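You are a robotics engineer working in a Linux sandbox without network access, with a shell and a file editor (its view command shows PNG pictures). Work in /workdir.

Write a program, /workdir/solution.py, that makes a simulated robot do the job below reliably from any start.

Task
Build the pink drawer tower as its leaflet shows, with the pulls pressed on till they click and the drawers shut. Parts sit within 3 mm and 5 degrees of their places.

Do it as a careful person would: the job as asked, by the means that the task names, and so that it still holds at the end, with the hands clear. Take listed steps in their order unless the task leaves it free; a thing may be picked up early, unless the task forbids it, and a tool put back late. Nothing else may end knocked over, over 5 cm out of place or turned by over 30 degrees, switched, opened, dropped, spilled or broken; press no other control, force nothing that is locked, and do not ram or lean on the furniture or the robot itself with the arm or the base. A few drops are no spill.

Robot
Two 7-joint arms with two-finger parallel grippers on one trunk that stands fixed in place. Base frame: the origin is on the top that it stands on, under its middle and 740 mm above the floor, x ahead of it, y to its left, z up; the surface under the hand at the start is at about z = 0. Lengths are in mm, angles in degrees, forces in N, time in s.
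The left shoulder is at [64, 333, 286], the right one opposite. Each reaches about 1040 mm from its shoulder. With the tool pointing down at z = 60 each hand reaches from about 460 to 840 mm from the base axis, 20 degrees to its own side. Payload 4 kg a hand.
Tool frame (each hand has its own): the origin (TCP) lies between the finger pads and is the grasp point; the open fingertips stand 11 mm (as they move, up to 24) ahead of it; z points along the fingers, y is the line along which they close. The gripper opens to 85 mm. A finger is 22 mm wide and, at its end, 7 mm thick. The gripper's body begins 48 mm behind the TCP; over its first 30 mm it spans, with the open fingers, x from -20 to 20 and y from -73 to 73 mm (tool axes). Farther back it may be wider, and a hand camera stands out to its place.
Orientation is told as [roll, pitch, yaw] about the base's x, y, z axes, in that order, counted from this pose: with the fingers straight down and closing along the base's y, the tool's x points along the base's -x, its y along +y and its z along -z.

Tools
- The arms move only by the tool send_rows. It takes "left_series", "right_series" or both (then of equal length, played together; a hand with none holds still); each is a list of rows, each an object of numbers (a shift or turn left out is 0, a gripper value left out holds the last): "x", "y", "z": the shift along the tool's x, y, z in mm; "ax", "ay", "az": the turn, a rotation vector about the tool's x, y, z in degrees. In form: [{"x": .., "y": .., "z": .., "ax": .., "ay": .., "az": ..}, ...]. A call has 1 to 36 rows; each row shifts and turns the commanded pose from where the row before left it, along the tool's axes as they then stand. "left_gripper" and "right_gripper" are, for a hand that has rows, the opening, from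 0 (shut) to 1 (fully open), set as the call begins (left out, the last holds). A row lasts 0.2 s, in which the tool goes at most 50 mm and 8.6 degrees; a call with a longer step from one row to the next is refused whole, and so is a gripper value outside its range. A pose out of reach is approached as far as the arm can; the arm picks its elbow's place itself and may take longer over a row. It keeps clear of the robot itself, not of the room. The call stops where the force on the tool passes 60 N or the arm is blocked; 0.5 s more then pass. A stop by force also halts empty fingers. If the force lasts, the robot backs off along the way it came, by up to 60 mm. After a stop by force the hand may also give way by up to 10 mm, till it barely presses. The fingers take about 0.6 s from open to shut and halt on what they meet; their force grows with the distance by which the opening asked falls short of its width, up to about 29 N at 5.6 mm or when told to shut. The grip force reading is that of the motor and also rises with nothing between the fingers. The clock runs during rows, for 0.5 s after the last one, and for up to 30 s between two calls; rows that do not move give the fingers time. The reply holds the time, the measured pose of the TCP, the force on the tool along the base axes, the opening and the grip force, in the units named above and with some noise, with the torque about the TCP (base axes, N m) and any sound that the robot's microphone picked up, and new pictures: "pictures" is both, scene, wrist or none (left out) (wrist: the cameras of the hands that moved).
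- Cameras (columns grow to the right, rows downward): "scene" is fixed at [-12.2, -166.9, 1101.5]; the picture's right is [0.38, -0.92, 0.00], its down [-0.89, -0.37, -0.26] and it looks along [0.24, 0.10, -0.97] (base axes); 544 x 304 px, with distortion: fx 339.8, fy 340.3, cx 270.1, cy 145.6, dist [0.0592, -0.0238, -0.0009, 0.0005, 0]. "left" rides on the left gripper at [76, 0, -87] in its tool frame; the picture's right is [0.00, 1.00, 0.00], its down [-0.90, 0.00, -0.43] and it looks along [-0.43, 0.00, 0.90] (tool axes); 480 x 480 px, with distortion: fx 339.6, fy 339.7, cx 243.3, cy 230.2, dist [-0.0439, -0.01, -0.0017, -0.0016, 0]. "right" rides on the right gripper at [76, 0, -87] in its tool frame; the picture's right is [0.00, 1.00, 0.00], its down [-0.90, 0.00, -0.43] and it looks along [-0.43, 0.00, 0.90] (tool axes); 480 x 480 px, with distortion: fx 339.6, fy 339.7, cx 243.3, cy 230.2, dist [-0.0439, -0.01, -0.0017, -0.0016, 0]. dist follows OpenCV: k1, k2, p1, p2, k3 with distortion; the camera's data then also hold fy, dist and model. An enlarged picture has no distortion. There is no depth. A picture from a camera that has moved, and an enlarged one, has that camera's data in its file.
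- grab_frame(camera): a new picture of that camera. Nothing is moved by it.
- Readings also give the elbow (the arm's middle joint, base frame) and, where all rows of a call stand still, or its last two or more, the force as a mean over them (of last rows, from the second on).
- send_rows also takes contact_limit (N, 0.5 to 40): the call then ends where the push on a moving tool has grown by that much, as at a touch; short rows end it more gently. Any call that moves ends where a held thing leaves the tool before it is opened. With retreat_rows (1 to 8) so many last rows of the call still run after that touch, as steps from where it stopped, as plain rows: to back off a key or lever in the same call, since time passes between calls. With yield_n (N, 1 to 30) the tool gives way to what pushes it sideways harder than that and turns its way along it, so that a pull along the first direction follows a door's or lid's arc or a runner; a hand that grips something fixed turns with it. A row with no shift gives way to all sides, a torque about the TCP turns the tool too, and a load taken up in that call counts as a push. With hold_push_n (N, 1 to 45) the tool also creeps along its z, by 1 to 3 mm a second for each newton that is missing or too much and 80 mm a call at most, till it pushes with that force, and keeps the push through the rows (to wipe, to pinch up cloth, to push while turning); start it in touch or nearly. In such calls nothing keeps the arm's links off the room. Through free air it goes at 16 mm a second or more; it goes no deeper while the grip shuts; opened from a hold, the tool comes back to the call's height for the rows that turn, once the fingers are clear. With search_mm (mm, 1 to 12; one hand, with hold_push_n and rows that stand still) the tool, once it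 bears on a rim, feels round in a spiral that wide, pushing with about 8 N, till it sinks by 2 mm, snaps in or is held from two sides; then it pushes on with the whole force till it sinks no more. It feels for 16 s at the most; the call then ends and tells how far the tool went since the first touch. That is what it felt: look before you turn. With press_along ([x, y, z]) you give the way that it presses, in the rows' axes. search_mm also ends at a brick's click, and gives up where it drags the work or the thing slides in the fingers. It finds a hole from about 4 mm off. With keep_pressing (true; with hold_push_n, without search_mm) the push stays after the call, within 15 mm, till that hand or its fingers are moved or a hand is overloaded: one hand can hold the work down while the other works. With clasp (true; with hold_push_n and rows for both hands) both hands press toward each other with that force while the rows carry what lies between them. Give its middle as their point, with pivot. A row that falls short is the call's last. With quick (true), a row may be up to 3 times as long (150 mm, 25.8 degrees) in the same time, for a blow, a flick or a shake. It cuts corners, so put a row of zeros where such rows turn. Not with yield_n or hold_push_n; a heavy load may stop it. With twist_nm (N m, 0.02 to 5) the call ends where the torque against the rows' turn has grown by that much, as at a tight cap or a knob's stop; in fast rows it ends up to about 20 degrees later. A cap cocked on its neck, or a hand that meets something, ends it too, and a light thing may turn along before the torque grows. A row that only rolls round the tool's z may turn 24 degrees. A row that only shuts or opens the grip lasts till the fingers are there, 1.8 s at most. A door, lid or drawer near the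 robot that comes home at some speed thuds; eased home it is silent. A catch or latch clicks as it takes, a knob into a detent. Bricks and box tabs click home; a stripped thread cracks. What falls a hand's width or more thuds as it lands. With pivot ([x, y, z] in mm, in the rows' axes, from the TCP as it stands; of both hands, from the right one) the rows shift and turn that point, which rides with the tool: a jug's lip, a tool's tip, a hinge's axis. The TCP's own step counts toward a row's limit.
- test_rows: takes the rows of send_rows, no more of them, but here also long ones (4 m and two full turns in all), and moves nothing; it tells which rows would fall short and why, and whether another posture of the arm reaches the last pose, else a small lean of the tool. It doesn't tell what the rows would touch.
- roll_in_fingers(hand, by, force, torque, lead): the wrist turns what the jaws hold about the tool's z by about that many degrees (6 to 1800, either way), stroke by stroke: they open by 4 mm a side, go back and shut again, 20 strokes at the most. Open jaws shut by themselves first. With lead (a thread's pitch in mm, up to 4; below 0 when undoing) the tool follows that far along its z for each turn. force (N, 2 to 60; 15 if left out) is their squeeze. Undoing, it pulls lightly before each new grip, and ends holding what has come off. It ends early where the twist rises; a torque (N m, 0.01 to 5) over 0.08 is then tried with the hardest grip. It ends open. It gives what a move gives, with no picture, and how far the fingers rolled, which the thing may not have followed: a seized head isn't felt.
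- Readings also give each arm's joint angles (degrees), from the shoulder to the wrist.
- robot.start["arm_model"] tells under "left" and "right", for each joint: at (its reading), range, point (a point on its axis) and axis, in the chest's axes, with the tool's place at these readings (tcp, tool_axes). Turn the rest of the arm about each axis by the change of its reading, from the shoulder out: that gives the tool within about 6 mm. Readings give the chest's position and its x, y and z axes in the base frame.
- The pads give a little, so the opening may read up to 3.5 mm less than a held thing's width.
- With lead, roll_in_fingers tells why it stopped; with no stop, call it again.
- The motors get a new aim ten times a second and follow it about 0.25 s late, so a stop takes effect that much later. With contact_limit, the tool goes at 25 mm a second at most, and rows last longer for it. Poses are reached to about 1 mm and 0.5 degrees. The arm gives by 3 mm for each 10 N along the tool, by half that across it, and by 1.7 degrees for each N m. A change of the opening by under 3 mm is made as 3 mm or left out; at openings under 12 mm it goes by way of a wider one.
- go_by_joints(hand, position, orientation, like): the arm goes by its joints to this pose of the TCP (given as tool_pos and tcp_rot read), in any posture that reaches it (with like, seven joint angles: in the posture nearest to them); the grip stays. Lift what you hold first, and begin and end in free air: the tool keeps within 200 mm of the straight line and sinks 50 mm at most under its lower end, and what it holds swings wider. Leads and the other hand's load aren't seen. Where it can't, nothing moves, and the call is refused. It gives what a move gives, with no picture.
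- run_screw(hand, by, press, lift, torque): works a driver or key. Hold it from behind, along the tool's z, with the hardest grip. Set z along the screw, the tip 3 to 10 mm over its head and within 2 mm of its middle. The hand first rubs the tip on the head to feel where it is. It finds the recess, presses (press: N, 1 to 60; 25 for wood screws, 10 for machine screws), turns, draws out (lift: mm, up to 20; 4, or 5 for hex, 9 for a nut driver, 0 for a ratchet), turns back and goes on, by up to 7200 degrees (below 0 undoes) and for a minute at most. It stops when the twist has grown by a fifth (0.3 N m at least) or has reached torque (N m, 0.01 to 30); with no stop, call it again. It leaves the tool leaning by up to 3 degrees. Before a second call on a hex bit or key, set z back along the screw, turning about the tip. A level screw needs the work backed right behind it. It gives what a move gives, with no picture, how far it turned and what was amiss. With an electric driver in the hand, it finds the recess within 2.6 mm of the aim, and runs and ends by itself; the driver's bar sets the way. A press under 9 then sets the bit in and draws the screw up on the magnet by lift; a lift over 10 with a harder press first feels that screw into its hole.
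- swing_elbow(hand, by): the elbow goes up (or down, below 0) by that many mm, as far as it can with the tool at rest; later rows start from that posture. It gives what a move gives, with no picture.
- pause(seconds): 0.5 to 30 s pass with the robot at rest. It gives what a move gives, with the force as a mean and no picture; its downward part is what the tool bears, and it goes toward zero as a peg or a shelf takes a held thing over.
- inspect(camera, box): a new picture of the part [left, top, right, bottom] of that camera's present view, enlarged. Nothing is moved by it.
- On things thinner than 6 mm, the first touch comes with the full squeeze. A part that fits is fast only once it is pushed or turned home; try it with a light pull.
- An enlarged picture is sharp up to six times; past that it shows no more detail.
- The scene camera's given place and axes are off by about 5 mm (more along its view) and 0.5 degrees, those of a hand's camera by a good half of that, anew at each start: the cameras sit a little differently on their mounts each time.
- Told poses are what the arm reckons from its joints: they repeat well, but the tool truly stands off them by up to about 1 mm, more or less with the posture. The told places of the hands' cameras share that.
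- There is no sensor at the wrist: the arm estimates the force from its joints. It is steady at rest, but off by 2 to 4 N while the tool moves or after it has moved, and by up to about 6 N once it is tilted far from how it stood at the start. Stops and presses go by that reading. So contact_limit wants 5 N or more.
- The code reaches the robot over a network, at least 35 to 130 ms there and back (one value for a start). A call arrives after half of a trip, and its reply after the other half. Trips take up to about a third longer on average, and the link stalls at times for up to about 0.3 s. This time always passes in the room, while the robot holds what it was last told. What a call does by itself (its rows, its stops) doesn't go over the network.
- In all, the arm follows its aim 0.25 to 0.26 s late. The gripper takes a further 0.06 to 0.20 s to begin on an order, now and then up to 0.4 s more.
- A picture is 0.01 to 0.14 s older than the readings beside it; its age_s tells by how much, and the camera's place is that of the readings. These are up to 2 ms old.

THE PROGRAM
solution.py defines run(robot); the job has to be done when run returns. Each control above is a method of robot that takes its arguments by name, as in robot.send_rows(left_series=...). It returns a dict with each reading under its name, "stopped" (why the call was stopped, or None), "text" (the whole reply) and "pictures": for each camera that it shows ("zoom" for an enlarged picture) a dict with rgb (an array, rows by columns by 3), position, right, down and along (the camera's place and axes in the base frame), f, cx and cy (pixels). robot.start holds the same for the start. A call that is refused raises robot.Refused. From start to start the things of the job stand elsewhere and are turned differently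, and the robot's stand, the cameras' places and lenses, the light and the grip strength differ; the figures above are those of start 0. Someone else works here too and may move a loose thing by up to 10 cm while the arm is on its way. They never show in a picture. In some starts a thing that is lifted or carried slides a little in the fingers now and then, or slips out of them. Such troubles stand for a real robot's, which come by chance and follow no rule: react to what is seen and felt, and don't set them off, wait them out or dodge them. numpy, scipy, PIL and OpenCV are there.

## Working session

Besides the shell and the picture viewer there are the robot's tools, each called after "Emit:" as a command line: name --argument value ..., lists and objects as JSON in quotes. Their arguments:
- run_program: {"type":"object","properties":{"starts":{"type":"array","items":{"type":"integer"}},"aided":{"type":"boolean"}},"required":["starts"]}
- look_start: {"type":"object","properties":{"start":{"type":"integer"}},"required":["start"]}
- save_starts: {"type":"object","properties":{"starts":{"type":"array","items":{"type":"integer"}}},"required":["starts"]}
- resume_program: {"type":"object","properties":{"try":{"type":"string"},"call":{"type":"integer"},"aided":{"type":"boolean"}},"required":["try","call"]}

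Start 0 reads:
t: 0.0
left_tool_pos: [368.6, -74.9, 346.0]
left_tcp_rot: [-0.1, 0.0, 0.0]
left_force: [0.0, 0.0, 0.0]
left_wrist_torque: [0.0, 0.0, 0.0]
left_gripper_width: 85.0
left_gripper_force: 0.1
left_joint angles: [51.6, 27.5, -1.7, 63.1, 0.7, 89.2, 126.9]
left_elbow: [185.1, 181.1, 658.9]
right_tool_pos: [387.4, -492.9, 309.8]
right_tcp_rot: [0.0, 0.0, 0.0]
right_force: [0.0, 0.0, 0.0]
right_wrist_torque: [0.0, 0.0, 0.0]
right_gripper_width: 85.0
right_gripper_force: 0.0
right_joint angles: [6.8, 9.3, 39.7, 97.8, -6.2, 75.2, -145.8]
right_elbow: [132.0, -327.9, 700.1]
chest position: [0.0, -0.1, 285.9]
chest axes: [[1.0, 0.0, 0.0], [0.0, 1.0, 0.0], [0.0, 0.0, 1.0]]
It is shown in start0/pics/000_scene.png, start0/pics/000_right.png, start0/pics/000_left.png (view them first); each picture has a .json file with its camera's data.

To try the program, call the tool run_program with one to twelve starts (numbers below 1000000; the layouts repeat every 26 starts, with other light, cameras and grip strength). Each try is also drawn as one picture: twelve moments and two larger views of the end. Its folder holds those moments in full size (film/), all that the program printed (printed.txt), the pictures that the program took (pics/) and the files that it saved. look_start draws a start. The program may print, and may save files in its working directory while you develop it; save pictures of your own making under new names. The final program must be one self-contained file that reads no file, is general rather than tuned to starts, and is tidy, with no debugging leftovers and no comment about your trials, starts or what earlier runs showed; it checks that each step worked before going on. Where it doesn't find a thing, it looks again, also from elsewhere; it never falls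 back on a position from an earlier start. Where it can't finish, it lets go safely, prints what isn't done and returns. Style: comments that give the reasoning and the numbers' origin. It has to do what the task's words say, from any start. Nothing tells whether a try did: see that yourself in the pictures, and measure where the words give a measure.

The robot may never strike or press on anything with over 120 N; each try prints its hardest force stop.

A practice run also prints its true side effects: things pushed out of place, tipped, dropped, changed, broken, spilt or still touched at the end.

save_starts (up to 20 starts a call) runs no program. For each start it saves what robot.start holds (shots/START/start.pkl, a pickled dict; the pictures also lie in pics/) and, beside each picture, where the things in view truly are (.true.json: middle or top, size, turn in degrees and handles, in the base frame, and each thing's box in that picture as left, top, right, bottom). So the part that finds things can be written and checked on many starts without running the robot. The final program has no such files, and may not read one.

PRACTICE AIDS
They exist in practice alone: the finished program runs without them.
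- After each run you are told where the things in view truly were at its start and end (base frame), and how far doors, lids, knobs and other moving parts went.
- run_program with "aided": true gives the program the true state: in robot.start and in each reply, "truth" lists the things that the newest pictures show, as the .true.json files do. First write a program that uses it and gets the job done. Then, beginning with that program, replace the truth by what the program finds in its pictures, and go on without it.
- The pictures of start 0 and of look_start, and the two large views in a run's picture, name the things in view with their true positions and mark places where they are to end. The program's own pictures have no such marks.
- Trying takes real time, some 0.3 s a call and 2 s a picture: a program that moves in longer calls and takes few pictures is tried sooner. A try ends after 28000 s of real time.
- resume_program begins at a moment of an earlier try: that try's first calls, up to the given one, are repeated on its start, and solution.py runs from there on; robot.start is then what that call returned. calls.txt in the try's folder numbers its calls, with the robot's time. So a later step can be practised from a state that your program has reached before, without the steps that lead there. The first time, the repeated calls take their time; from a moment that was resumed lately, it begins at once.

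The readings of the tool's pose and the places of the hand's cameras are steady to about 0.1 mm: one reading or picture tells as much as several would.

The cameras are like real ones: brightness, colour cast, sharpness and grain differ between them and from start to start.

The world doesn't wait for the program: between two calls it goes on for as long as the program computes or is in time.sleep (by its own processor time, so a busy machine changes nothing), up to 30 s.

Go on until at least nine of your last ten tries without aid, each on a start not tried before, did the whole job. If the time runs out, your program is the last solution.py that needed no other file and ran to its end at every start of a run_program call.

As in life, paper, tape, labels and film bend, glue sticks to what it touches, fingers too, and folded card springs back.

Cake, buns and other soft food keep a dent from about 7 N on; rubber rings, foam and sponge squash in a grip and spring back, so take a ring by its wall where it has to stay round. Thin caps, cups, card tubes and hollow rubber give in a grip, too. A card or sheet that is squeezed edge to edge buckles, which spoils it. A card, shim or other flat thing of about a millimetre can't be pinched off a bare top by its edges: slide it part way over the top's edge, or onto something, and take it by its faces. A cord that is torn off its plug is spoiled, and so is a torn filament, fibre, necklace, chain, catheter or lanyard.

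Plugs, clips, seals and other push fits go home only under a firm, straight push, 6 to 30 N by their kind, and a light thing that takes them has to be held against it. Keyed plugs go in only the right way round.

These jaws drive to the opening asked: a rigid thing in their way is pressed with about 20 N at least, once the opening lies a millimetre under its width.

```bash
cd /workdir; ls -laR . | head -50; nproc; free -g; python3 -c "import numpy, scipy, cv2, PIL; print(numpy.__version__, scipy.__version__, cv2.__version__, PIL.__version__)"; for f in start0/pics/*.json; do echo $f; cat $f; echo; done
```

```text
.:
total 16
drwxr-xr-x  4 agent agent 4096 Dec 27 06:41 .
drwxr-xr-x 22 root  root  4096 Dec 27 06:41 ..
drwxr-xr-x  2 agent agent 4096 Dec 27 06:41 pics
drwxr-xr-x  3 agent agent 4096 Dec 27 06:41 start0

./pics:
total 8
drwxr-xr-x 2 agent agent 4096 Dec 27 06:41 .
drwxr-xr-x 4 agent agent 4096 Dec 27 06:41 ..

./start0:
total 12
drwxr-xr-x 3 agent agent 4096 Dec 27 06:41 .
drwxr-xr-x 4 agent agent 4096 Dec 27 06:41 ..
drwxr-xr-x 2 agent agent 4096 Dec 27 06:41 pics

./start0/pics:
total 896
drwxr-xr-x 2 agent agent   4096 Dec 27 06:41 .
drwxr-xr-x 3 agent agent   4096 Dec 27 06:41 ..
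-rw-r--r-- 1 agent agent    273 Jan  1  1970 000_left.json
-rw-r--r-- 1 agent agent 295345 Jan  1  1970 000_left.png
-rw-r--r-- 1 agent agent    272 Jan  1  1970 000_right.json
-rw-r--r-- 1 agent agent 317123 Jan  1  1970 000_right.png
-rw-r--r-- 1 agent agent    273 Jan  1  1970 000_scene.json
-rw-r--r-- 1 agent agent 275777 Jan  1  1970 000_scene.png
2
               total        used        free      shared  buff/cache   available
Mem:               3           0           3           0           0           3
Swap:              0           0           0
2.3.5 1.16.1 4.12.0 12.3.0
start0/pics/000_left.json
{"position": [292.6, -73.4, 431.6], "right": [-0.0008, 1.0, -0.0018], "down": [0.9025, 0.0016, 0.4308], "along": [0.4308, -0.0013, -0.9025], "f": 339.6, "cx": 243.3, "cy": 230.2, "fy": 339.7, "dist": [-0.0439, -0.01, -0.0017, -0.0016, 0], "model": "radial", "age_s": 0.033}
start0/pics/000_right.json
{"position": [311.0, -493.1, 396.0], "right": [-0.0007, 1.0, 0.0006], "down": [0.9028, 0.0004, 0.4301], "along": [0.4301, 0.0009, -0.9028], "f": 339.6, "cx": 243.3, "cy": 230.2, "fy": 339.7, "dist": [-0.0439, -0.01, -0.0017, -0.0016, 0], "model": "radial", "age_s": 0.052}
start0/pics/000_scene.json
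{"position": [-12.2, -166.9, 1101.5], "right": [0.3801, -0.9249, 0.0], "down": [-0.893, -0.367, -0.2603], "along": [0.2408, 0.099, -0.9655], "f": 339.8, "cx": 270.1, "cy": 145.6, "fy": 340.3, "dist": [0.0592, -0.0238, -0.0009, 0.0005, 0], "model": "radial", "age_s": 0.027}
```

View /workdir/start0/pics/000_scene.png

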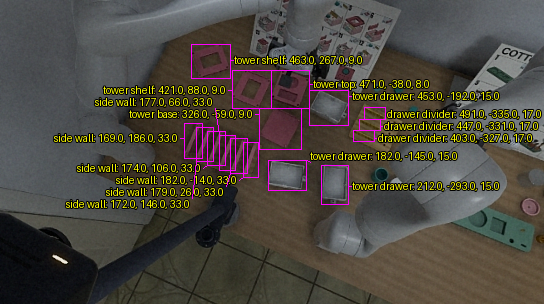

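View /workdir/start0/pics/000_right.png

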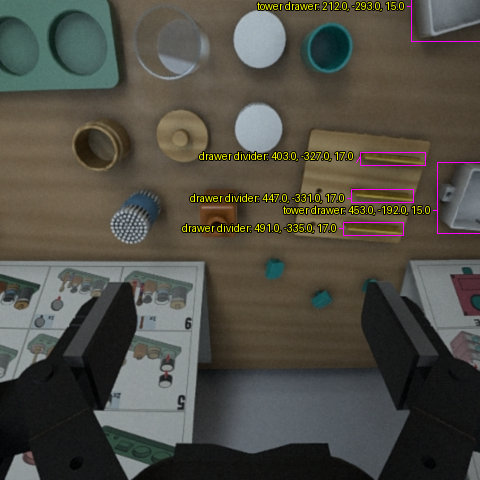

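View /workdir/start0/pics/000_left.png

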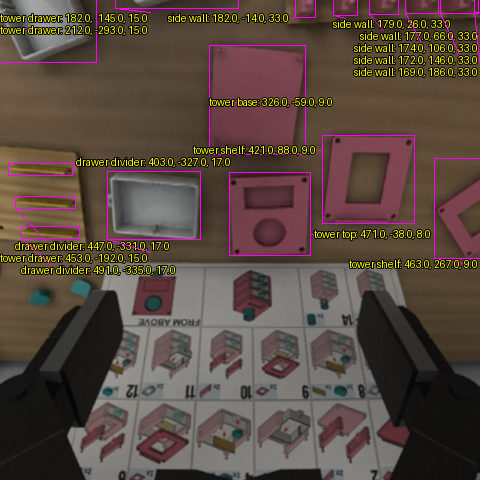

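Emit:
save_starts --starts '[0,1,2,3,4,5,6,7,8,9,10,11,12,13,14,15,16,17,18,19]'

```text
shots/0: start.pkl, pics/000_scene.true.json, pics/000_right.true.json, pics/000_left.true.json
shots/1: start.pkl, pics/000_scene.true.json, pics/000_right.true.json, pics/000_left.true.json
shots/2: start.pkl, pics/000_scene.true.json, pics/000_right.true.json, pics/000_left.true.json
shots/3: start.pkl, pics/000_scene.true.json, pics/000_right.true.json, pics/000_left.true.json
shots/4: start.pkl, pics/000_scene.true.json, pics/000_right.true.json, pics/000_left.true.json
shots/5: start.pkl, pics/000_scene.true.json, pics/000_right.true.json, pics/000_left.true.json
shots/6: start.pkl, pics/000_scene.true.json, pics/000_right.true.json, pics/000_left.true.json
shots/7: start.pkl, pics/000_scene.true.json, pics/000_right.true.json, pics/000_left.true.json
shots/8: start.pkl, pics/000_scene.true.json, pics/000_right.true.json, pics/000_left.true.json
shots/9: start.pkl, pics/000_scene.true.json, pics/000_right.true.json, pics/000_left.true.json
shots/10: start.pkl, pics/000_scene.true.json, pics/000_right.true.json, pics/000_left.true.json
shots/11: start.pkl, pics/000_scene.true.json, pics/000_right.true.json, pics/000_left.true.json
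shots/12: start.pkl, pics/000_scene.true.json, pics/000_right.true.json, pics/000_left.true.json
shots/13: start.pkl, pics/000_scene.true.json, pics/000_right.true.json, pics/000_left.true.json
shots/14: start.pkl, pics/000_scene.true.json, pics/000_right.true.json, pics/000_left.true.json
shots/15: start.pkl, pics/000_scene.true.json, pics/000_right.true.json, pics/000_left.true.json
shots/16: start.pkl, pics/000_scene.true.json, pics/000_right.true.json, pics/000_left.true.json
shots/17: start.pkl, pics/000_scene.true.json, pics/000_right.true.json, pics/000_left.true.json
shots/18: start.pkl, pics/000_scene.true.json, pics/000_right.true.json, pics/000_left.true.json
shots/19: start.pkl, pics/000_scene.true.json, pics/000_right.true.json, pics/000_left.true.json
```

Emit:
save_starts --starts '[20,21,22,23,24,25]'

```text
shots/20: start.pkl, pics/000_scene.true.json, pics/000_right.true.json, pics/000_left.true.json
shots/21: start.pkl, pics/000_scene.true.json, pics/000_right.true.json, pics/000_left.true.json
shots/22: start.pkl, pics/000_scene.true.json, pics/000_right.true.json, pics/000_left.true.json
shots/23: start.pkl, pics/000_scene.true.json, pics/000_right.true.json, pics/000_left.true.json
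shots/24: start.pkl, pics/000_scene.true.json, pics/000_right.true.json, pics/000_left.true.json
shots/25: start.pkl, pics/000_scene.true.json, pics/000_right.true.json, pics/000_left.true.json
```

```bash
cd /workdir; ls shots/0 shots/0/pics; cat shots/0/pics/000_scene.true.json; echo; cat shots/0/pics/000_right.true.json; echo; python3 -c "
import pickle
d=pickle.load(open('shots/0/start.pkl','rb'))
for k,v in d.items():
    if k=='pictures':
        for c,p in v.items(): print(c,{a:(b if a!='rgb' else b.shape) for a,b in p.items()})
    else: print(k,v)
"
```

```text
shots/0:
pics
start.pkl

shots/0/pics:
000_left.json
000_left.png
000_left.true.json
000_right.json
000_right.png
000_right.true.json
000_scene.json
000_scene.png
000_scene.true.json
{"time_s": 0.0, "things": [{"name": "tower base", "centre": [326.0, -59.0, 9.0], "size": [102.0, 112.0, 18.0], "yaw": -95.0, "tilt": 0, "foot_top_z": [0.0, 18.0], "box": [259, 108, 301, 149]}, {"name": "side wall", "centre": [182.0, -14.0, 33.0], "size": [12.0, 112.0, 49.0], "yaw": -86.0, "tilt": 0, "foot_top_z": [8.0, 57.0], "box": [243, 142, 258, 177]}, {"name": "side wall", "centre": [179.0, 26.0, 33.0], "size": [12.0, 112.0, 49.0], "yaw": -86.0, "tilt": 0, "foot_top_z": [8.0, 57.0], "box": [230, 138, 247, 173]}, {"name": "tower drawer", "centre": [182.0, -145.0, 15.0], "size": [76.0, 119.0, 30.0], "yaw": 13.0, "tilt": 0, "foot_top_z": [0.0, 30.0], "box": [268, 160, 306, 190]}, {"name": "drawer divider", "centre": [403.0, -327.0, 17.0], "size": [69.0, 3.0, 25.0], "yaw": -95.0, "tilt": 0, "foot_top_z": [4.0, 29.0], "box": [353, 130, 374, 141]}, {"name": "tower shelf", "centre": [421.0, 88.0, 9.0], "size": [102.0, 112.0, 17.0], "yaw": -90.0, "tilt": 0, "foot_top_z": [0.0, 17.0], "box": [232, 70, 271, 108]}, {"name": "side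 wall", "centre": [177.0, 66.0, 33.0], "size": [12.0, 112.0, 49.0], "yaw": -86.0, "tilt": 0, "foot_top_z": [8.0, 57.0], "box": [219, 135, 235, 170]}, {"name": "side wall", "centre": [174.0, 106.0, 33.0], "size": [12.0, 112.0, 49.0], "yaw": -86.0, "tilt": 0, "foot_top_z": [8.0, 57.0], "box": [207, 131, 225, 165]}, {"name": "tower drawer", "centre": [212.0, -293.0, 15.0], "size": [76.0, 119.0, 30.0], "yaw": -73.0, "tilt": 0, "foot_top_z": [0.0, 30.0], "box": [321, 165, 348, 204]}, {"name": "drawer divider", "centre": [447.0, -331.0, 17.0], "size": [69.0, 3.0, 25.0], "yaw": -95.0, "tilt": 0, "foot_top_z": [4.0, 29.0], "box": [359, 119, 380, 130]}, {"name": "tower shelf", "centre": [463.0, 267.0, 9.0], "size": [102.0, 112.0, 17.0], "yaw": 41.0, "tilt": 0, "foot_top_z": [0.0, 17.0], "box": [191, 44, 230, 78]}, {"name": "side wall", "centre": [172.0, 146.0, 33.0], "size": [12.0, 112.0, 49.0], "yaw": -86.0, "tilt": 0, "foot_top_z": [8.0, 57.0], "box": [196, 127, 213, 161]}, {"name": "side wall", "centre": [169.0, 186.0, 33.0], "size": [12.0, 112.0, 49.0], "yaw": -86.0, "tilt": 0, "foot_top_z": [8.0, 57.0], "box": [184, 123, 202, 158]}, {"name": "tower drawer", "centre": [453.0, -192.0, 15.0], "size": [76.0, 119.0, 30.0], "yaw": -5.0, "tilt": 0, "foot_top_z": [0.0, 30.0], "box": [309, 90, 348, 125]}, {"name": "drawer divider", "centre": [491.0, -335.0, 17.0], "size": [69.0, 3.0, 25.0], "yaw": -95.0, "tilt": 0, "foot_top_z": [4.0, 29.0], "box": [364, 107, 385, 119]}, {"name": "tower top", "centre": [471.0, -38.0, 8.0], "size": [102.0, 112.0, 16.0], "yaw": -88.0, "tilt": 0, "foot_top_z": [0.0, 16.0], "box": [271, 70, 309, 108]}]}
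{"time_s": 0.0, "things": [{"name": "tower base", "centre": [326.0, -59.0, 9.0], "size": [102.0, 112.0, 18.0], "yaw": -95.0, "tilt": 0, "foot_top_z": [0.0, 18.0]}, {"name": "side wall", "centre": [182.0, -14.0, 33.0], "size": [12.0, 112.0, 49.0], "yaw": -86.0, "tilt": 0, "foot_top_z": [8.0, 57.0]}, {"name": "side wall", "centre": [179.0, 26.0, 33.0], "size": [12.0, 112.0, 49.0], "yaw": -86.0, "tilt": 0, "foot_top_z": [8.0, 57.0]}, {"name": "tower drawer", "centre": [182.0, -145.0, 15.0], "size": [76.0, 119.0, 30.0], "yaw": 13.0, "tilt": 0, "foot_top_z": [0.0, 30.0]}, {"name": "drawer divider", "centre": [403.0, -327.0, 17.0], "size": [69.0, 3.0, 25.0], "yaw": -95.0, "tilt": 0, "foot_top_z": [4.0, 29.0], "box": [360, 152, 425, 165]}, {"name": "tower shelf", "centre": [421.0, 88.0, 9.0], "size": [102.0, 112.0, 17.0], "yaw": -90.0, "tilt": 0, "foot_top_z": [0.0, 17.0]}, {"name": "side wall", "centre": [177.0, 66.0, 33.0], "size": [12.0, 112.0, 49.0], "yaw": -86.0, "tilt": 0, "foot_top_z": [8.0, 57.0]}, {"name": "side wall", "centre": [174.0, 106.0, 33.0], "size": [12.0, 112.0, 49.0], "yaw": -86.0, "tilt": 0, "foot_top_z": [8.0, 57.0]}, {"name": "tower drawer", "centre": [212.0, -293.0, 15.0], "size": [76.0, 119.0, 30.0], "yaw": -73.0, "tilt": 0, "foot_top_z": [0.0, 30.0], "box": [411, -29, 499, 41]}, {"name": "drawer divider", "centre": [447.0, -331.0, 17.0], "size": [69.0, 3.0, 25.0], "yaw": -95.0, "tilt": 0, "foot_top_z": [4.0, 29.0], "box": [351, 189, 413, 202]}, {"name": "tower shelf", "centre": [463.0, 267.0, 9.0], "size": [102.0, 112.0, 17.0], "yaw": 41.0, "tilt": 0, "foot_top_z": [0.0, 17.0]}, {"name": "side wall", "centre": [172.0, 146.0, 33.0], "size": [12.0, 112.0, 49.0], "yaw": -86.0, "tilt": 0, "foot_top_z": [8.0, 57.0]}, {"name": "side wall", "centre": [169.0,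 186.0, 33.0], "size": [12.0, 112.0, 49.0], "yaw": -86.0, "tilt": 0, "foot_top_z": [8.0, 57.0]}, {"name": "tower drawer", "centre": [453.0, -192.0, 15.0], "size": [76.0, 119.0, 30.0], "yaw": -5.0, "tilt": 0, "foot_top_z": [0.0, 30.0], "box": [437, 162, 504, 233]}, {"name": "drawer divider", "centre": [491.0, -335.0, 17.0], "size": [69.0, 3.0, 25.0], "yaw": -95.0, "tilt": 0, "foot_top_z": [4.0, 29.0], "box": [343, 222, 403, 235]}, {"name": "tower top", "centre": [471.0, -38.0, 8.0], "size": [102.0, 112.0, 16.0], "yaw": -88.0, "tilt": 0, "foot_top_z": [0.0, 16.0]}]}
stopped None
text t: 0.0
left_tool_pos: [368.6, -74.9, 346.0]
left_tcp_rot: [-0.1, 0.0, 0.0]
left_force: [0.0, 0.0, 0.0]
left_wrist_torque: [0.0, 0.0, 0.0]
left_gripper_width: 85.0
left_gripper_force: 0.1
left_joint angles: [51.6, 27.5, -1.7, 63.1, 0.7, 89.2, 126.9]
left_elbow: [185.1, 181.1, 658.9]
right_tool_pos: [387.4, -492.9, 309.8]
right_tcp_rot: [0.0, 0.0, 0.0]
right_force: [0.0, 0.0, 0.0]
right_wrist_torque: [0.0, 0.0, 0.0]
right_gripper_width: 85.0
right_gripper_force: 0.0
right_joint angles: [6.8, 9.3, 39.7, 97.8, -6.2, 75.2, -145.8]
right_elbow: [132.0, -327.9, 700.1]
chest position: [0.0, -0.1, 285.9]
chest axes: [[1.0, 0.0, 0.0], [0.0, 1.0, 0.0], [0.0, 0.0, 1.0]]
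t 0.0
left_tool_pos [368.6, -74.9, 346.0]
left_tcp_rot [-0.1, 0.0, 0.0]
left_force [0.0, 0.0, 0.0]
left_wrist_torque [0.0, 0.0, 0.0]
left_gripper_width 85.0
left_gripper_force 0.1
left_joint angles [51.6, 27.5, -1.7, 63.1, 0.7, 89.2, 126.9]
left_elbow [185.1, 181.1, 658.9]
right_tool_pos [387.4, -492.9, 309.8]
right_tcp_rot [0.0, 0.0, 0.0]
right_force [0.0, 0.0, 0.0]
right_wrist_torque [0.0, 0.0, 0.0]
right_gripper_width 85.0
right_gripper_force 0.0
right_joint angles [6.8, 9.3, 39.7, 97.8, -6.2, 75.2, -145.8]
right_elbow [132.0, -327.9, 700.1]
chest position [0.0, -0.1, 285.9]
chest axes [[1.0, 0.0, 0.0], [0.0, 1.0, 0.0], [0.0, 0.0, 1.0]]
scene {'position': array([ -12.2, -166.9, 1101.5]), 'right': array([ 0.3801, -0.9249,  0.    ]), 'down': array([-0.893 , -0.367 , -0.2603]), 'along': array([ 0.2408,  0.099 , -0.9655]), 'f': 339.8, 'cx': 270.1, 'cy': 145.6, 'fy': 340.3, 'dist': array([ 0.0592, -0.0238, -0.0009,  0.0005,  0.    ]), 'model': 'radial', 'age_s': 0.027, 'rgb': (304, 544, 3)}
right {'position': array([ 311. , -493.1,  396. ]), 'right': array([-7.e-04,  1.e+00,  6.e-04]), 'down': array([9.028e-01, 4.000e-04, 4.301e-01]), 'along': array([ 4.301e-01,  9.000e-04, -9.028e-01]), 'f': 339.6, 'cx': 243.3, 'cy': 230.2, 'fy': 339.7, 'dist': array([-0.0439, -0.01  , -0.0017, -0.0016,  0.    ]), 'model': 'radial', 'age_s': 0.052, 'rgb': (480, 480, 3)}
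left {'position': array([292.6, -73.4, 431.6]), 'right': array([-8.0e-04,  1.0e+00, -1.8e-03]), 'down': array([0.9025, 0.0016, 0.4308]), 'along': array([ 0.4308, -0.0013, -0.9025]), 'f': 339.6, 'cx': 243.3, 'cy': 230.2, 'fy': 339.7, 'dist': array([-0.0439, -0.01  , -0.0017, -0.0016,  0.    ]), 'model': 'radial', 'age_s': 0.033, 'rgb': (480, 480, 3)}
arm_model {'left': {'at': [51.59, 27.53, -1.66, 63.15, 0.73, 89.22, 126.89], 'range': [[-175.0, 175.0], [-126.0, 126.0], [-175.0, 175.0], [2.0, 145.0], [-175.0, 175.0], [-117.0, 117.0], [-175.0, 175.0]], 'point': [[60.0, 330.0, -128.3], [64.2, 333.3, 0.0], [129.6, 261.1, 186.6], [185.0, 181.1, 373.2], [305.1, 10.6, 370.9], [368.6, -74.2, 369.6], [368.5, -74.6, 202.2]], 'axis': [[0.0, 0.0, -1.0], [0.7836, 0.6213, 0.0], [0.2872, -0.3622, 0.8867], [0.7993, 0.6008, -0.0134], [0.6007, -0.7994, -0.0117], [0.7994, 0.6008, -0.0007], [0.0005, -0.0019, -1.0]], 'slides': [False, False, False, False, False, False, False], 'tcp': [368.6, -74.9, 60.1], 'tool_axes': [[-1.0, -0.0005, -0.0005], [-0.0005, 1.0, -0.0019], [0.0005, -0.0019, -1.0]]}, 'right': {'at': [6.76, 9.31, 39.69, 97.75, -6.16, 75.17, -145.84], 'range': [[-175.0, 175.0], [-126.0, 126.0], [-175.0, 175.0], [2.0, 145.0], [-175.0, 175.0], [-117.0, 117.0], [-175.0, 175.0]], 'point': [[60.0, -330.0, -128.3], [60.6, -335.3, 0.0], [95.2, -337.7, 207.6], [132.4, -328.3, 414.6], [302.6, -436.0, 360.5], [387.4, -493.3, 333.3], [387.5, -493.1, 165.9]], 'axis': [[0.0, 0.0, 1.0], [-0.1177, 0.9931, 0.0], [-0.1607, -0.019, -0.9868], [0.5353, 0.8383, -0.1033], [-0.8, 0.5424, 0.2565], [0.5612, 0.8277, 0.0003], [0.0003, -0.0006, 1.0]], 'slides': [False, False, False, False, False, False, False], 'tcp': [387.4, -493.0, 23.8], 'tool_axes': [[-1.0, -0.0003, 0.0003], [-0.0003, 1.0, 0.0006], [-0.0003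, 0.0006, -1.0]]}}
```

```bash
cd /workdir; mkdir -p tmp; python3 -c "
import pickle, numpy as np, cv2
ims=[]
for s in range(26):
    d=pickle.load(open(f'shots/{s}/start.pkl','rb'))
    ims.append(d['pictures']['scene']['rgb'])
    print(s, d['left_tool_pos'], d['right_tool_pos'], d['chest position'], d['pictures']['scene']['position'], d['pictures']['scene']['right'], d['pictures']['scene']['f'], d['pictures']['left']['f'], d['pictures']['scene']['rgb'].shape, d['pictures']['left']['rgb'].shape)
for k in range(0,26,9):
    a=ims[k:k+9]
    while len(a)<9: a.append(np.zeros_like(a[0]))
    m=np.vstack([np.hstack(a[i*3:i*3+3]) for i in range(3)])
    cv2.imwrite(f'tmp/scenes{k}.png', m[:,:,::-1])
"
```

```text
0 [368.6, -74.9, 346.0] [387.4, -492.9, 309.8] [0.0, -0.1, 285.9] [ -12.2 -166.9 1101.5] [ 0.3801 -0.9249  0.    ] 339.8 339.6 (304, 544, 3) (480, 480, 3)
1 [371.7, -57.6, 271.8] [451.8, -601.2, 264.7] [0.2, -0.2, 285.8] [ -566.9 -1310.2  1128.5] [ 0.802  -0.5973  0.    ] 418.7 339.6 (304, 544, 3) (480, 480, 3)
2 [376.5, -3.1, 272.6] [459.7, -595.9, 284.5] [-0.1, -0.1, 285.7] [  66.4    1.7 1135.4] [-0.2087 -0.978   0.    ] 337.5 339.6 (304, 544, 3) (480, 480, 3)
3 [542.5, -34.0, 313.7] [442.5, -527.1, 313.6] [-0.1, -0.1, 285.8] [ -84.8   62.1 1120.1] [-0.4718 -0.8817  0.    ] 370.6 339.6 (304, 544, 3) (480, 480, 3)
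4 [374.2, -38.7, 324.9] [390.9, -426.8, 317.3] [-0.0, 0.0, 285.8] [ -21.2 -843.5  684.6] [ 0.9194 -0.3934  0.    ] 396.1 339.6 (304, 544, 3) (480, 480, 3)
5 [539.8, -58.5, 297.5] [445.8, -498.7, 253.2] [-0.1, -0.1, 285.7] [  37.3  -13.6 1148.8] [-0.3051 -0.9523  0.    ] 314.3 339.6 (304, 544, 3) (480, 480, 3)
6 [456.4, 53.2, 279.1] [431.9, -329.9, 315.0] [-0.0, -0.0, 285.9] [  38.4   92.9 1089.6] [-0.4362 -0.8998  0.    ] 295.1 339.6 (304, 544, 3) (480, 480, 3)
7 [543.5, -6.1, 317.7] [444.0, -480.4, 284.9] [0.0, -0.1, 285.9] [  19.5  -59.4 1136.3] [-0.0226 -0.9997  0.    ] 356.0 339.6 (304, 544, 3) (480, 480, 3)
8 [543.8, -5.0, 285.9] [387.5, -493.0, 337.6] [0.1, -0.1, 285.8] [-1.1400e+02  6.0000e-01  1.1719e+03] [-0.1671 -0.9859  0.    ] 366.2 339.6 (304, 544, 3) (480, 480, 3)
9 [376.8, 3.4, 263.0] [459.4, -432.7, 313.4] [0.0, -0.1, 285.9] [ -723.  -1887.5   922.4] [ 0.846  -0.5332  0.    ] 418.7 339.6 (304, 544, 3) (480, 480, 3)
10 [375.8, -13.4, 236.4] [466.5, -382.9, 303.0] [-0.0, 0.0, 285.8] [ 111.  -702.3  869.8] [ 0.9434 -0.3316  0.    ] 418.7 339.6 (304, 544, 3) (480, 480, 3)
11 [541.0, -50.9, 321.7] [457.7, -428.2, 279.3] [0.1, -0.0, 285.9] [ -203.1 -1093.    846.3] [ 0.8701 -0.4929  0.    ] 418.7 339.6 (304, 544, 3) (480, 480, 3)
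12 [542.6, -19.3, 291.3] [427.4, -399.8, 299.0] [-0.0, 0.2, 285.9] [ -28.3    4.1 1113. ] [-0.2307 -0.973   0.    ] 350.3 339.6 (304, 544, 3) (480, 480, 3)
13 [543.4, -8.7, 334.6] [435.9, -505.9, 328.1] [-0.1, 0.1, 285.8] [  67.1 -133.4 1153.3] [ 0.4858 -0.8741  0.    ] 319.7 339.6 (304, 544, 3) (480, 480, 3)
14 [543.3, 7.2, 323.2] [451.0, -460.9, 239.2] [-0.0, 0.0, 285.9] [  45.2  -39.3 1120.5] [ 0.0349 -0.9994  0.    ] 364.0 339.6 (304, 544, 3) (480, 480, 3)
15 [458.4, 34.5, 258.5] [390.8, -377.5, 331.8] [0.1, -0.2, 285.8] [ -23.9   54.3 1095.4] [-0.2658 -0.964   0.    ] 352.0 339.6 (304, 544, 3) (480, 480, 3)
16 [374.3, -37.3, 241.3] [457.9, -406.0, 266.8] [-0.1, -0.1, 286.0] [ -288.2 -1312.4  1180.8] [ 0.8796 -0.4758  0.    ] 418.7 339.6 (304, 544, 3) (480, 480, 3)
17 [583.9, -74.3, 244.9] [373.7, -394.8, 332.7] [-0.1, 0.1, 285.8] [  12.6  -86.6 1118.2] [ 0.1551 -0.9879  0.    ] 408.9 339.6 (304, 544, 3) (480, 480, 3)
18 [432.7, 521.2, 328.9] [369.9, 67.3, 320.7] [0.1, -0.0, 285.7] [-156.5 -375.   762.7] [ 0.849  -0.5285  0.    ] 316.0 339.6 (304, 544, 3) (480, 480, 3)
19 [372.8, -49.4, 340.7] [415.9, -633.9, 281.9] [0.1, -0.2, 285.8] [-116.6 -268.4 1536.8] [ 0.3515 -0.9362  0.    ] 418.7 339.6 (304, 544, 3) (480, 480, 3)
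20 [543.7, -5.8, 296.5] [393.5, -373.8, 317.1] [0.1, -0.1, 286.0] [  26.3  153.3 1058.6] [-0.8048 -0.5935  0.    ] 337.6 339.6 (304, 544, 3) (480, 480, 3)
21 [374.7, -34.0, 346.2] [484.2, -523.4, 273.8] [0.0, 0.1, 285.6] [ -37.7 -906.2  448.6] [ 0.8778 -0.479   0.    ] 418.7 339.6 (304, 544, 3) (480, 480, 3)
22 [543.1, -18.2, 295.2] [448.4, -471.8, 297.3] [-0.0, -0.0, 285.7] [-162.2  167.3 1388.1] [-0.4915 -0.8709  0.    ] 418.7 339.6 (304, 544, 3) (480, 480, 3)
23 [542.8, -25.0, 332.7] [537.2, -489.3, 254.1] [0.1, 0.2, 285.8] [-376.6 -928.9 1534.5] [ 0.7651 -0.6439  0.    ] 418.7 339.6 (304, 544, 3) (480, 480, 3)
24 [542.1, -36.3, 288.3] [441.6, -472.0, 243.9] [0.1, -0.1, 285.9] [  19.2  -54.1 1120.1] [ 0.084  -0.9965  0.    ] 351.3 339.6 (304, 544, 3) (480, 480, 3)
25 [503.4, 535.4, 275.6] [369.0, 72.4, 341.5] [0.0, 0.1, 285.8] [-108.3  276.6 1075.2] [-0.0895 -0.996   0.    ] 362.5 339.6 (304, 544, 3) (480, 480, 3)
```

View /workdir/tmp/scenes0.png

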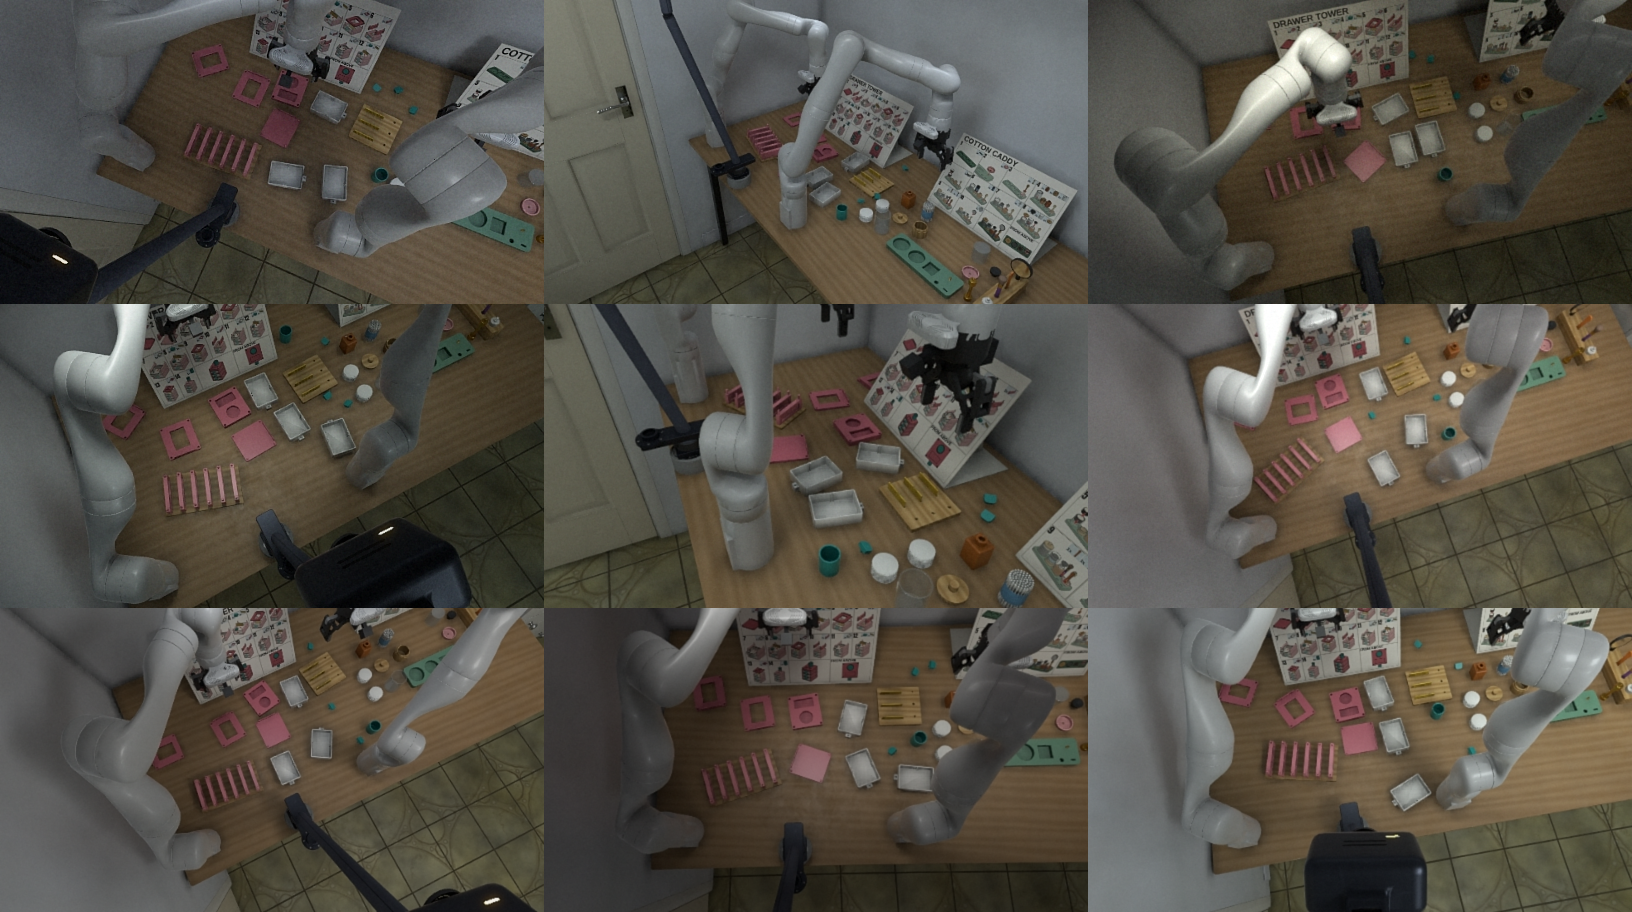

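View /workdir/tmp/scenes9.png

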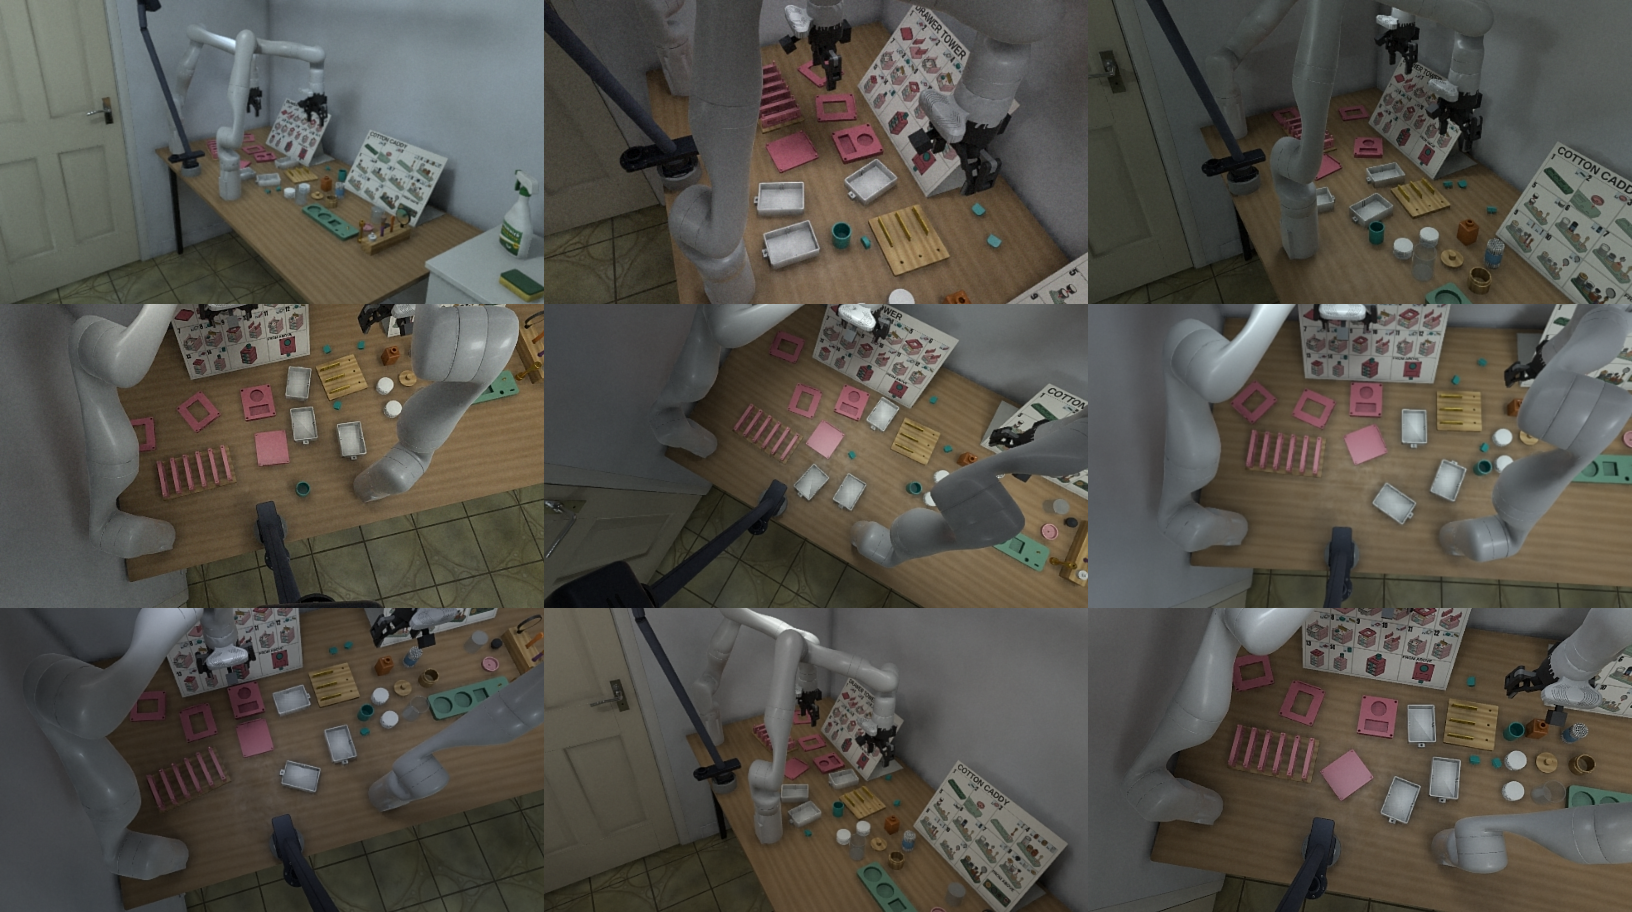

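View /workdir/tmp/scenes18.png

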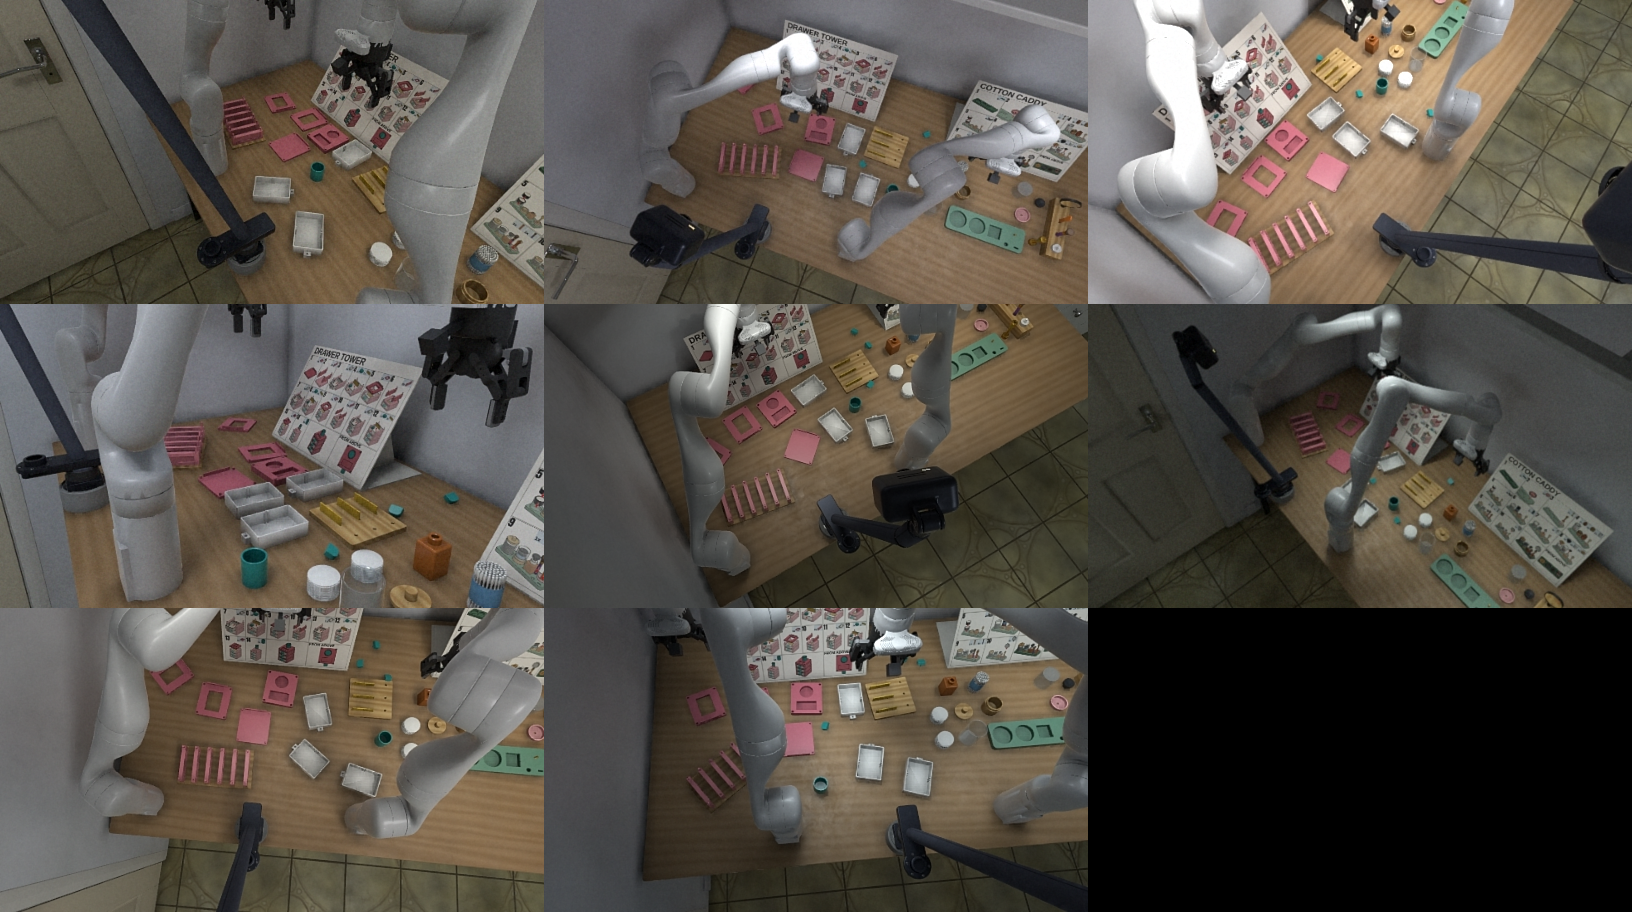

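```bash
cd /workdir; python3 -c "
import json
for s in range(26):
    t=json.load(open(f'shots/{s}/pics/000_scene.true.json'))['things']
    print('---',s, len(t))
    by={}
    for o in t: by.setdefault(o['name'],[]).append((int(o['centre'][0]),int(o['centre'][1]),int(o['yaw']))+((o['tilt'],) if o['tilt'] else ()))
    print('; '.join(f'{k}: {v if k not in (\"side wall\",\"drawer divider\") else (v[0],v[-1],len(v))}' for k,v in by.items()))
"
```

```text
--- 0 16
tower base: [(326, -59, -95)]; side wall: ((182, -14, -86), (169, 186, -86), 6); tower drawer: [(182, -145, 13), (212, -293, -73), (453, -192, -5)]; drawer divider: ((403, -327, -95), (491, -335, -95), 3); tower shelf: [(421, 88, -90), (463, 267, 41)]; tower top: [(471, -38, -88)]
--- 1 16
tower base: [(220, -59, 142)]; side wall: ((206, 65, -101), (244, 261, -101), 6); tower drawer: [(267, -190, -89), (235, -295, 100), (467, -203, -81)]; drawer divider: ((395, -318, -88), (483, -315, -88), 3); tower shelf: [(443, 85, -101), (480, 279, -93)]; tower top: [(406, -50, -99)]
--- 2 16
tower base: [(285, -65, -149)]; side wall: ((304, 53, -82), (278, 251, -82), 6); tower drawer: [(289, -199, -90), (305, -297, -89), (440, -186, -164)]; drawer divider: ((411, -324, -90), (499, -324, -90), 3); tower shelf: [(469, 104, 89), (531, 272, -98)]; tower top: [(463, -36, -100)]
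--- 3 16
tower base: [(309, -84, -176)]; side wall: ((207, 31, -108), (268, 222, -108), 6); tower drawer: [(298, -220, -88), (196, -323, 81), (443, -182, -92)]; drawer divider: ((373, -329, -87), (461, -324, -87), 3); tower shelf: [(422, 122, 86), (571, 256, -146)]; tower top: [(448, -67, 93)]
--- 4 16
tower base: [(238, -48, -104)]; side wall: ((301, 90, -57), (193, 259, -57), 6); tower drawer: [(261, -189, -81), (268, -305, 77), (446, -193, 55)]; drawer divider: ((411, -324, -90), (499, -324, -90), 3); tower shelf: [(450, 133, -101), (654, 167, 96)]; tower top: [(455, -48, -1)]
--- 5 16
tower base: [(293, -40, 11)]; side wall: ((271, 96, -65), (185, 277, -65), 6); tower drawer: [(122, -140, -81), (219, -297, -106), (433, -207, -88)]; drawer divider: ((394, -319, -83), (481, -309, -83), 3); tower shelf: [(433, 80, 174), (487, 279, 54)]; tower top: [(464, -50, -88)]
--- 6 16
tower base: [(330, -60, -90)]; side wall: ((200, 83, -96), (220, 282, -96), 6); tower drawer: [(203, -201, 60), (171, -35, -92), (426, -200, -93)]; drawer divider: ((406, -319, -83), (494, -308, -83), 3); tower shelf: [(410, 94, -85), (432, 342, 0)]; tower top: [(466, -76, 100)]
--- 7 16
tower base: [(267, -50, -20)]; side wall: ((255, 77, -73), (195, 268, -73), 6); tower drawer: [(239, -217, -70), (208, -375, 174), (407, -191, -106)]; drawer divider: ((411, -324, -90), (499, -324, -90), 3); tower shelf: [(442, 124, 100), (517, 289, 101)]; tower top: [(443, -35, 98)]
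--- 8 16
tower base: [(302, -73, -180)]; side wall: ((234, 31, -102), (277, 226, -102), 6); tower drawer: [(281, -190, -86), (85, -197, -158), (446, -170, -82)]; drawer divider: ((411, -324, -90), (499, -324, -90), 3); tower shelf: [(452, 129, -64), (554, 314, -24)]; tower top: [(431, -54, -86)]
--- 9 16
tower base: [(252, -47, -145)]; side wall: ((226, 83, -104), (275, 277, -104), 6); tower drawer: [(207, -189, 88), (271, -309, -112), (467, -186, -88)]; drawer divider: ((411, -309, -102), (497, -327, -102), 3); tower shelf: [(433, 99, -96), (488, 288, -26)]; tower top: [(422, -44, 71)]
--- 10 16
tower base: [(284, -25, -83)]; side wall: ((288, 83, -87), (277, 283, -87), 6); tower drawer: [(209, -162, -108), (196, -284, -91), (430, -193, -72)]; drawer divider: ((409, -327, -90), (497, -328, -90), 3); tower shelf: [(453, 87, -106), (466, 252, -159)]; tower top: [(456, -60, -92)]
--- 11 16
tower base: [(253, -31, -78)]; side wall: ((290, 60, -90), (290, 260, -90), 6); tower drawer: [(160, -195, 80), (282, -311, -81), (410, -186, -99)]; drawer divider: ((412, -297, -95), (500, -304, -95), 3); tower shelf: [(285, 357, -179), (535, 253, 77)]; tower top: [(455, -9, -31)]
--- 12 16
tower base: [(250, -64, 84)]; side wall: ((229, 89, -89), (224, 289, -89), 6); tower drawer: [(295, -181, -97), (210, -316, -96), (450, -203, 69)]; drawer divider: ((392, -330, -84), (479, -321, -84), 3); tower shelf: [(428, 145, 117), (391, 349, 86)]; tower top: [(413, -54, -93)]
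--- 13 16
tower base: [(291, -50, -95)]; side wall: ((199, 46, -94), (211, 246, -94), 6); tower drawer: [(123, -81, -103), (159, -217, -93), (468, -189, -96)]; drawer divider: ((400, -317, -87), (488, -313, -87), 3); tower shelf: [(383, 88, -81), (537, 255, 8)]; tower top: [(461, -69, -84)]
--- 14 16
tower base: [(333, -55, -156)]; side wall: ((284, 90, -94), (297, 290, -94), 6); tower drawer: [(148, -152, -33), (232, -311, 69), (386, -206, -89)]; drawer divider: ((411, -324, -90), (499, -324, -90), 3); tower shelf: [(444, 114, 158), (458, 309, 50)]; tower top: [(480, -52, -90)]
--- 15 16
tower base: [(346, 5, -90)]; side wall: ((287, 140, -80), (251, 337, -80), 6); tower drawer: [(184, -95, 150), (243, -250, -92), (435, -150, 2)]; drawer divider: ((411, -274, -90), (499, -274, -90), 3); tower shelf: [(447, 169, -87), (547, 314, 168)]; tower top: [(480, -2, -90)]
--- 16 16
tower base: [(296, -38, -70)]; side wall: ((319, 93, -85), (301, 292, -85), 6); tower drawer: [(225, -190, -117), (205, -315, -84), (444, -211, -99)]; drawer divider: ((402, -334, -88), (490, -331, -88), 3); tower shelf: [(460, 94, -95), (522, 309, -21)]; tower top: [(452, -82, 88)]
--- 17 16
tower base: [(207, -31, 45)]; side wall: ((229, 79, -91), (233, 279, -91), 6); tower drawer: [(155, -184, -103), (233, -295, -88), (375, -213, -81)]; drawer divider: ((363, -325, -91), (451, -326, -91), 3); tower shelf: [(391, 130, -100), (461, 293, 24)]; tower top: [(385, -89, -89)]
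--- 18 16
tower base: [(319, 270, -91)]; side wall: ((210, 371, -101), (247, 567, -101), 6); tower drawer: [(168, 132, 53), (165, -41, -40), (461, 121, -88)]; drawer divider: ((415, 0, -99), (502, -13, -99), 3); tower shelf: [(469, 357, -96), (434, 507, 166)]; tower top: [(458, 232, -89)]
--- 19 16
tower base: [(288, -78, 0)]; side wall: ((257, 33, -73), (199, 225, -73), 6); tower drawer: [(261, -200, -80), (278, -320, 90), (436, -207, -91)]; drawer divider: ((419, -316, -91), (507, -318, -91), 3); tower shelf: [(413, 132, 129), (544, 295, 157)]; tower top: [(441, -78, -83)]
--- 20 16
tower base: [(298, -46, 98)]; side wall: ((223, 91, -111), (296, 277, -111), 6); tower drawer: [(294, -177, -96), (182, -299, -89), (427, -208, -11)]; drawer divider: ((472, -341, -96), (560, -351, -96), 3); tower shelf: [(456, 88, -88), (454, 270, 13)]; tower top: [(476, -50, -93)]
--- 21 16
tower base: [(296, -73, 6)]; side wall: ((222, 79, -114), (303, 262, -114), 6); tower drawer: [(313, -194, 87), (289, -305, -90), (454, -195, -90)]; drawer divider: ((411, -324, -90), (499, -324, -90), 3); tower shelf: [(455, 58, -98), (496, 310, 138)]; tower top: [(435, -77, 4)]
--- 22 16
tower base: [(288, -39, -137)]; side wall: ((191, 85, -99), (222, 282, -99), 6); tower drawer: [(290, -177, -82), (205, -302, 73), (462, -168, 8)]; drawer divider: ((411, -324, -90), (499, -324, -90), 3); tower shelf: [(468, 108, 96), (414, 255, -62)]; tower top: [(461, -27, -81)]
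--- 23 16
tower base: [(297, -29, -167)]; side wall: ((233, 96, -108), (295, 286, -108), 6); tower drawer: [(239, -179, -82), (200, -296, 97), (451, -181, -106)]; drawer divider: ((423, -341, -87), (511, -337, -87), 3); tower shelf: [(460, 114, -77), (480, 312, 131)]; tower top: [(473, -48, -97)]
--- 24 16
tower base: [(326, 26, -92)]; side wall: ((183, 34, -89), (180, 234, -89), 6); tower drawer: [(235, -156, 142), (180, -323, 165), (387, -178, -76)]; drawer divider: ((411, -324, -90), (499, -324, -90), 3); tower shelf: [(402, 166, -96), (483, 317, -137)]; tower top: [(462, -50, -96)]
--- 25 16
tower base: [(333, 280, 90)]; side wall: ((302, 417, -53), (181, 576, -53), 6); tower drawer: [(235, 63, 76), (177, -75, 72), (446, 95, -90)]; drawer divider: ((405, -16, -84), (492, -6, -84), 3); tower shelf: [(468, 413, -169), (477, 569, 108)]; tower top: [(473, 239, -95)]
```

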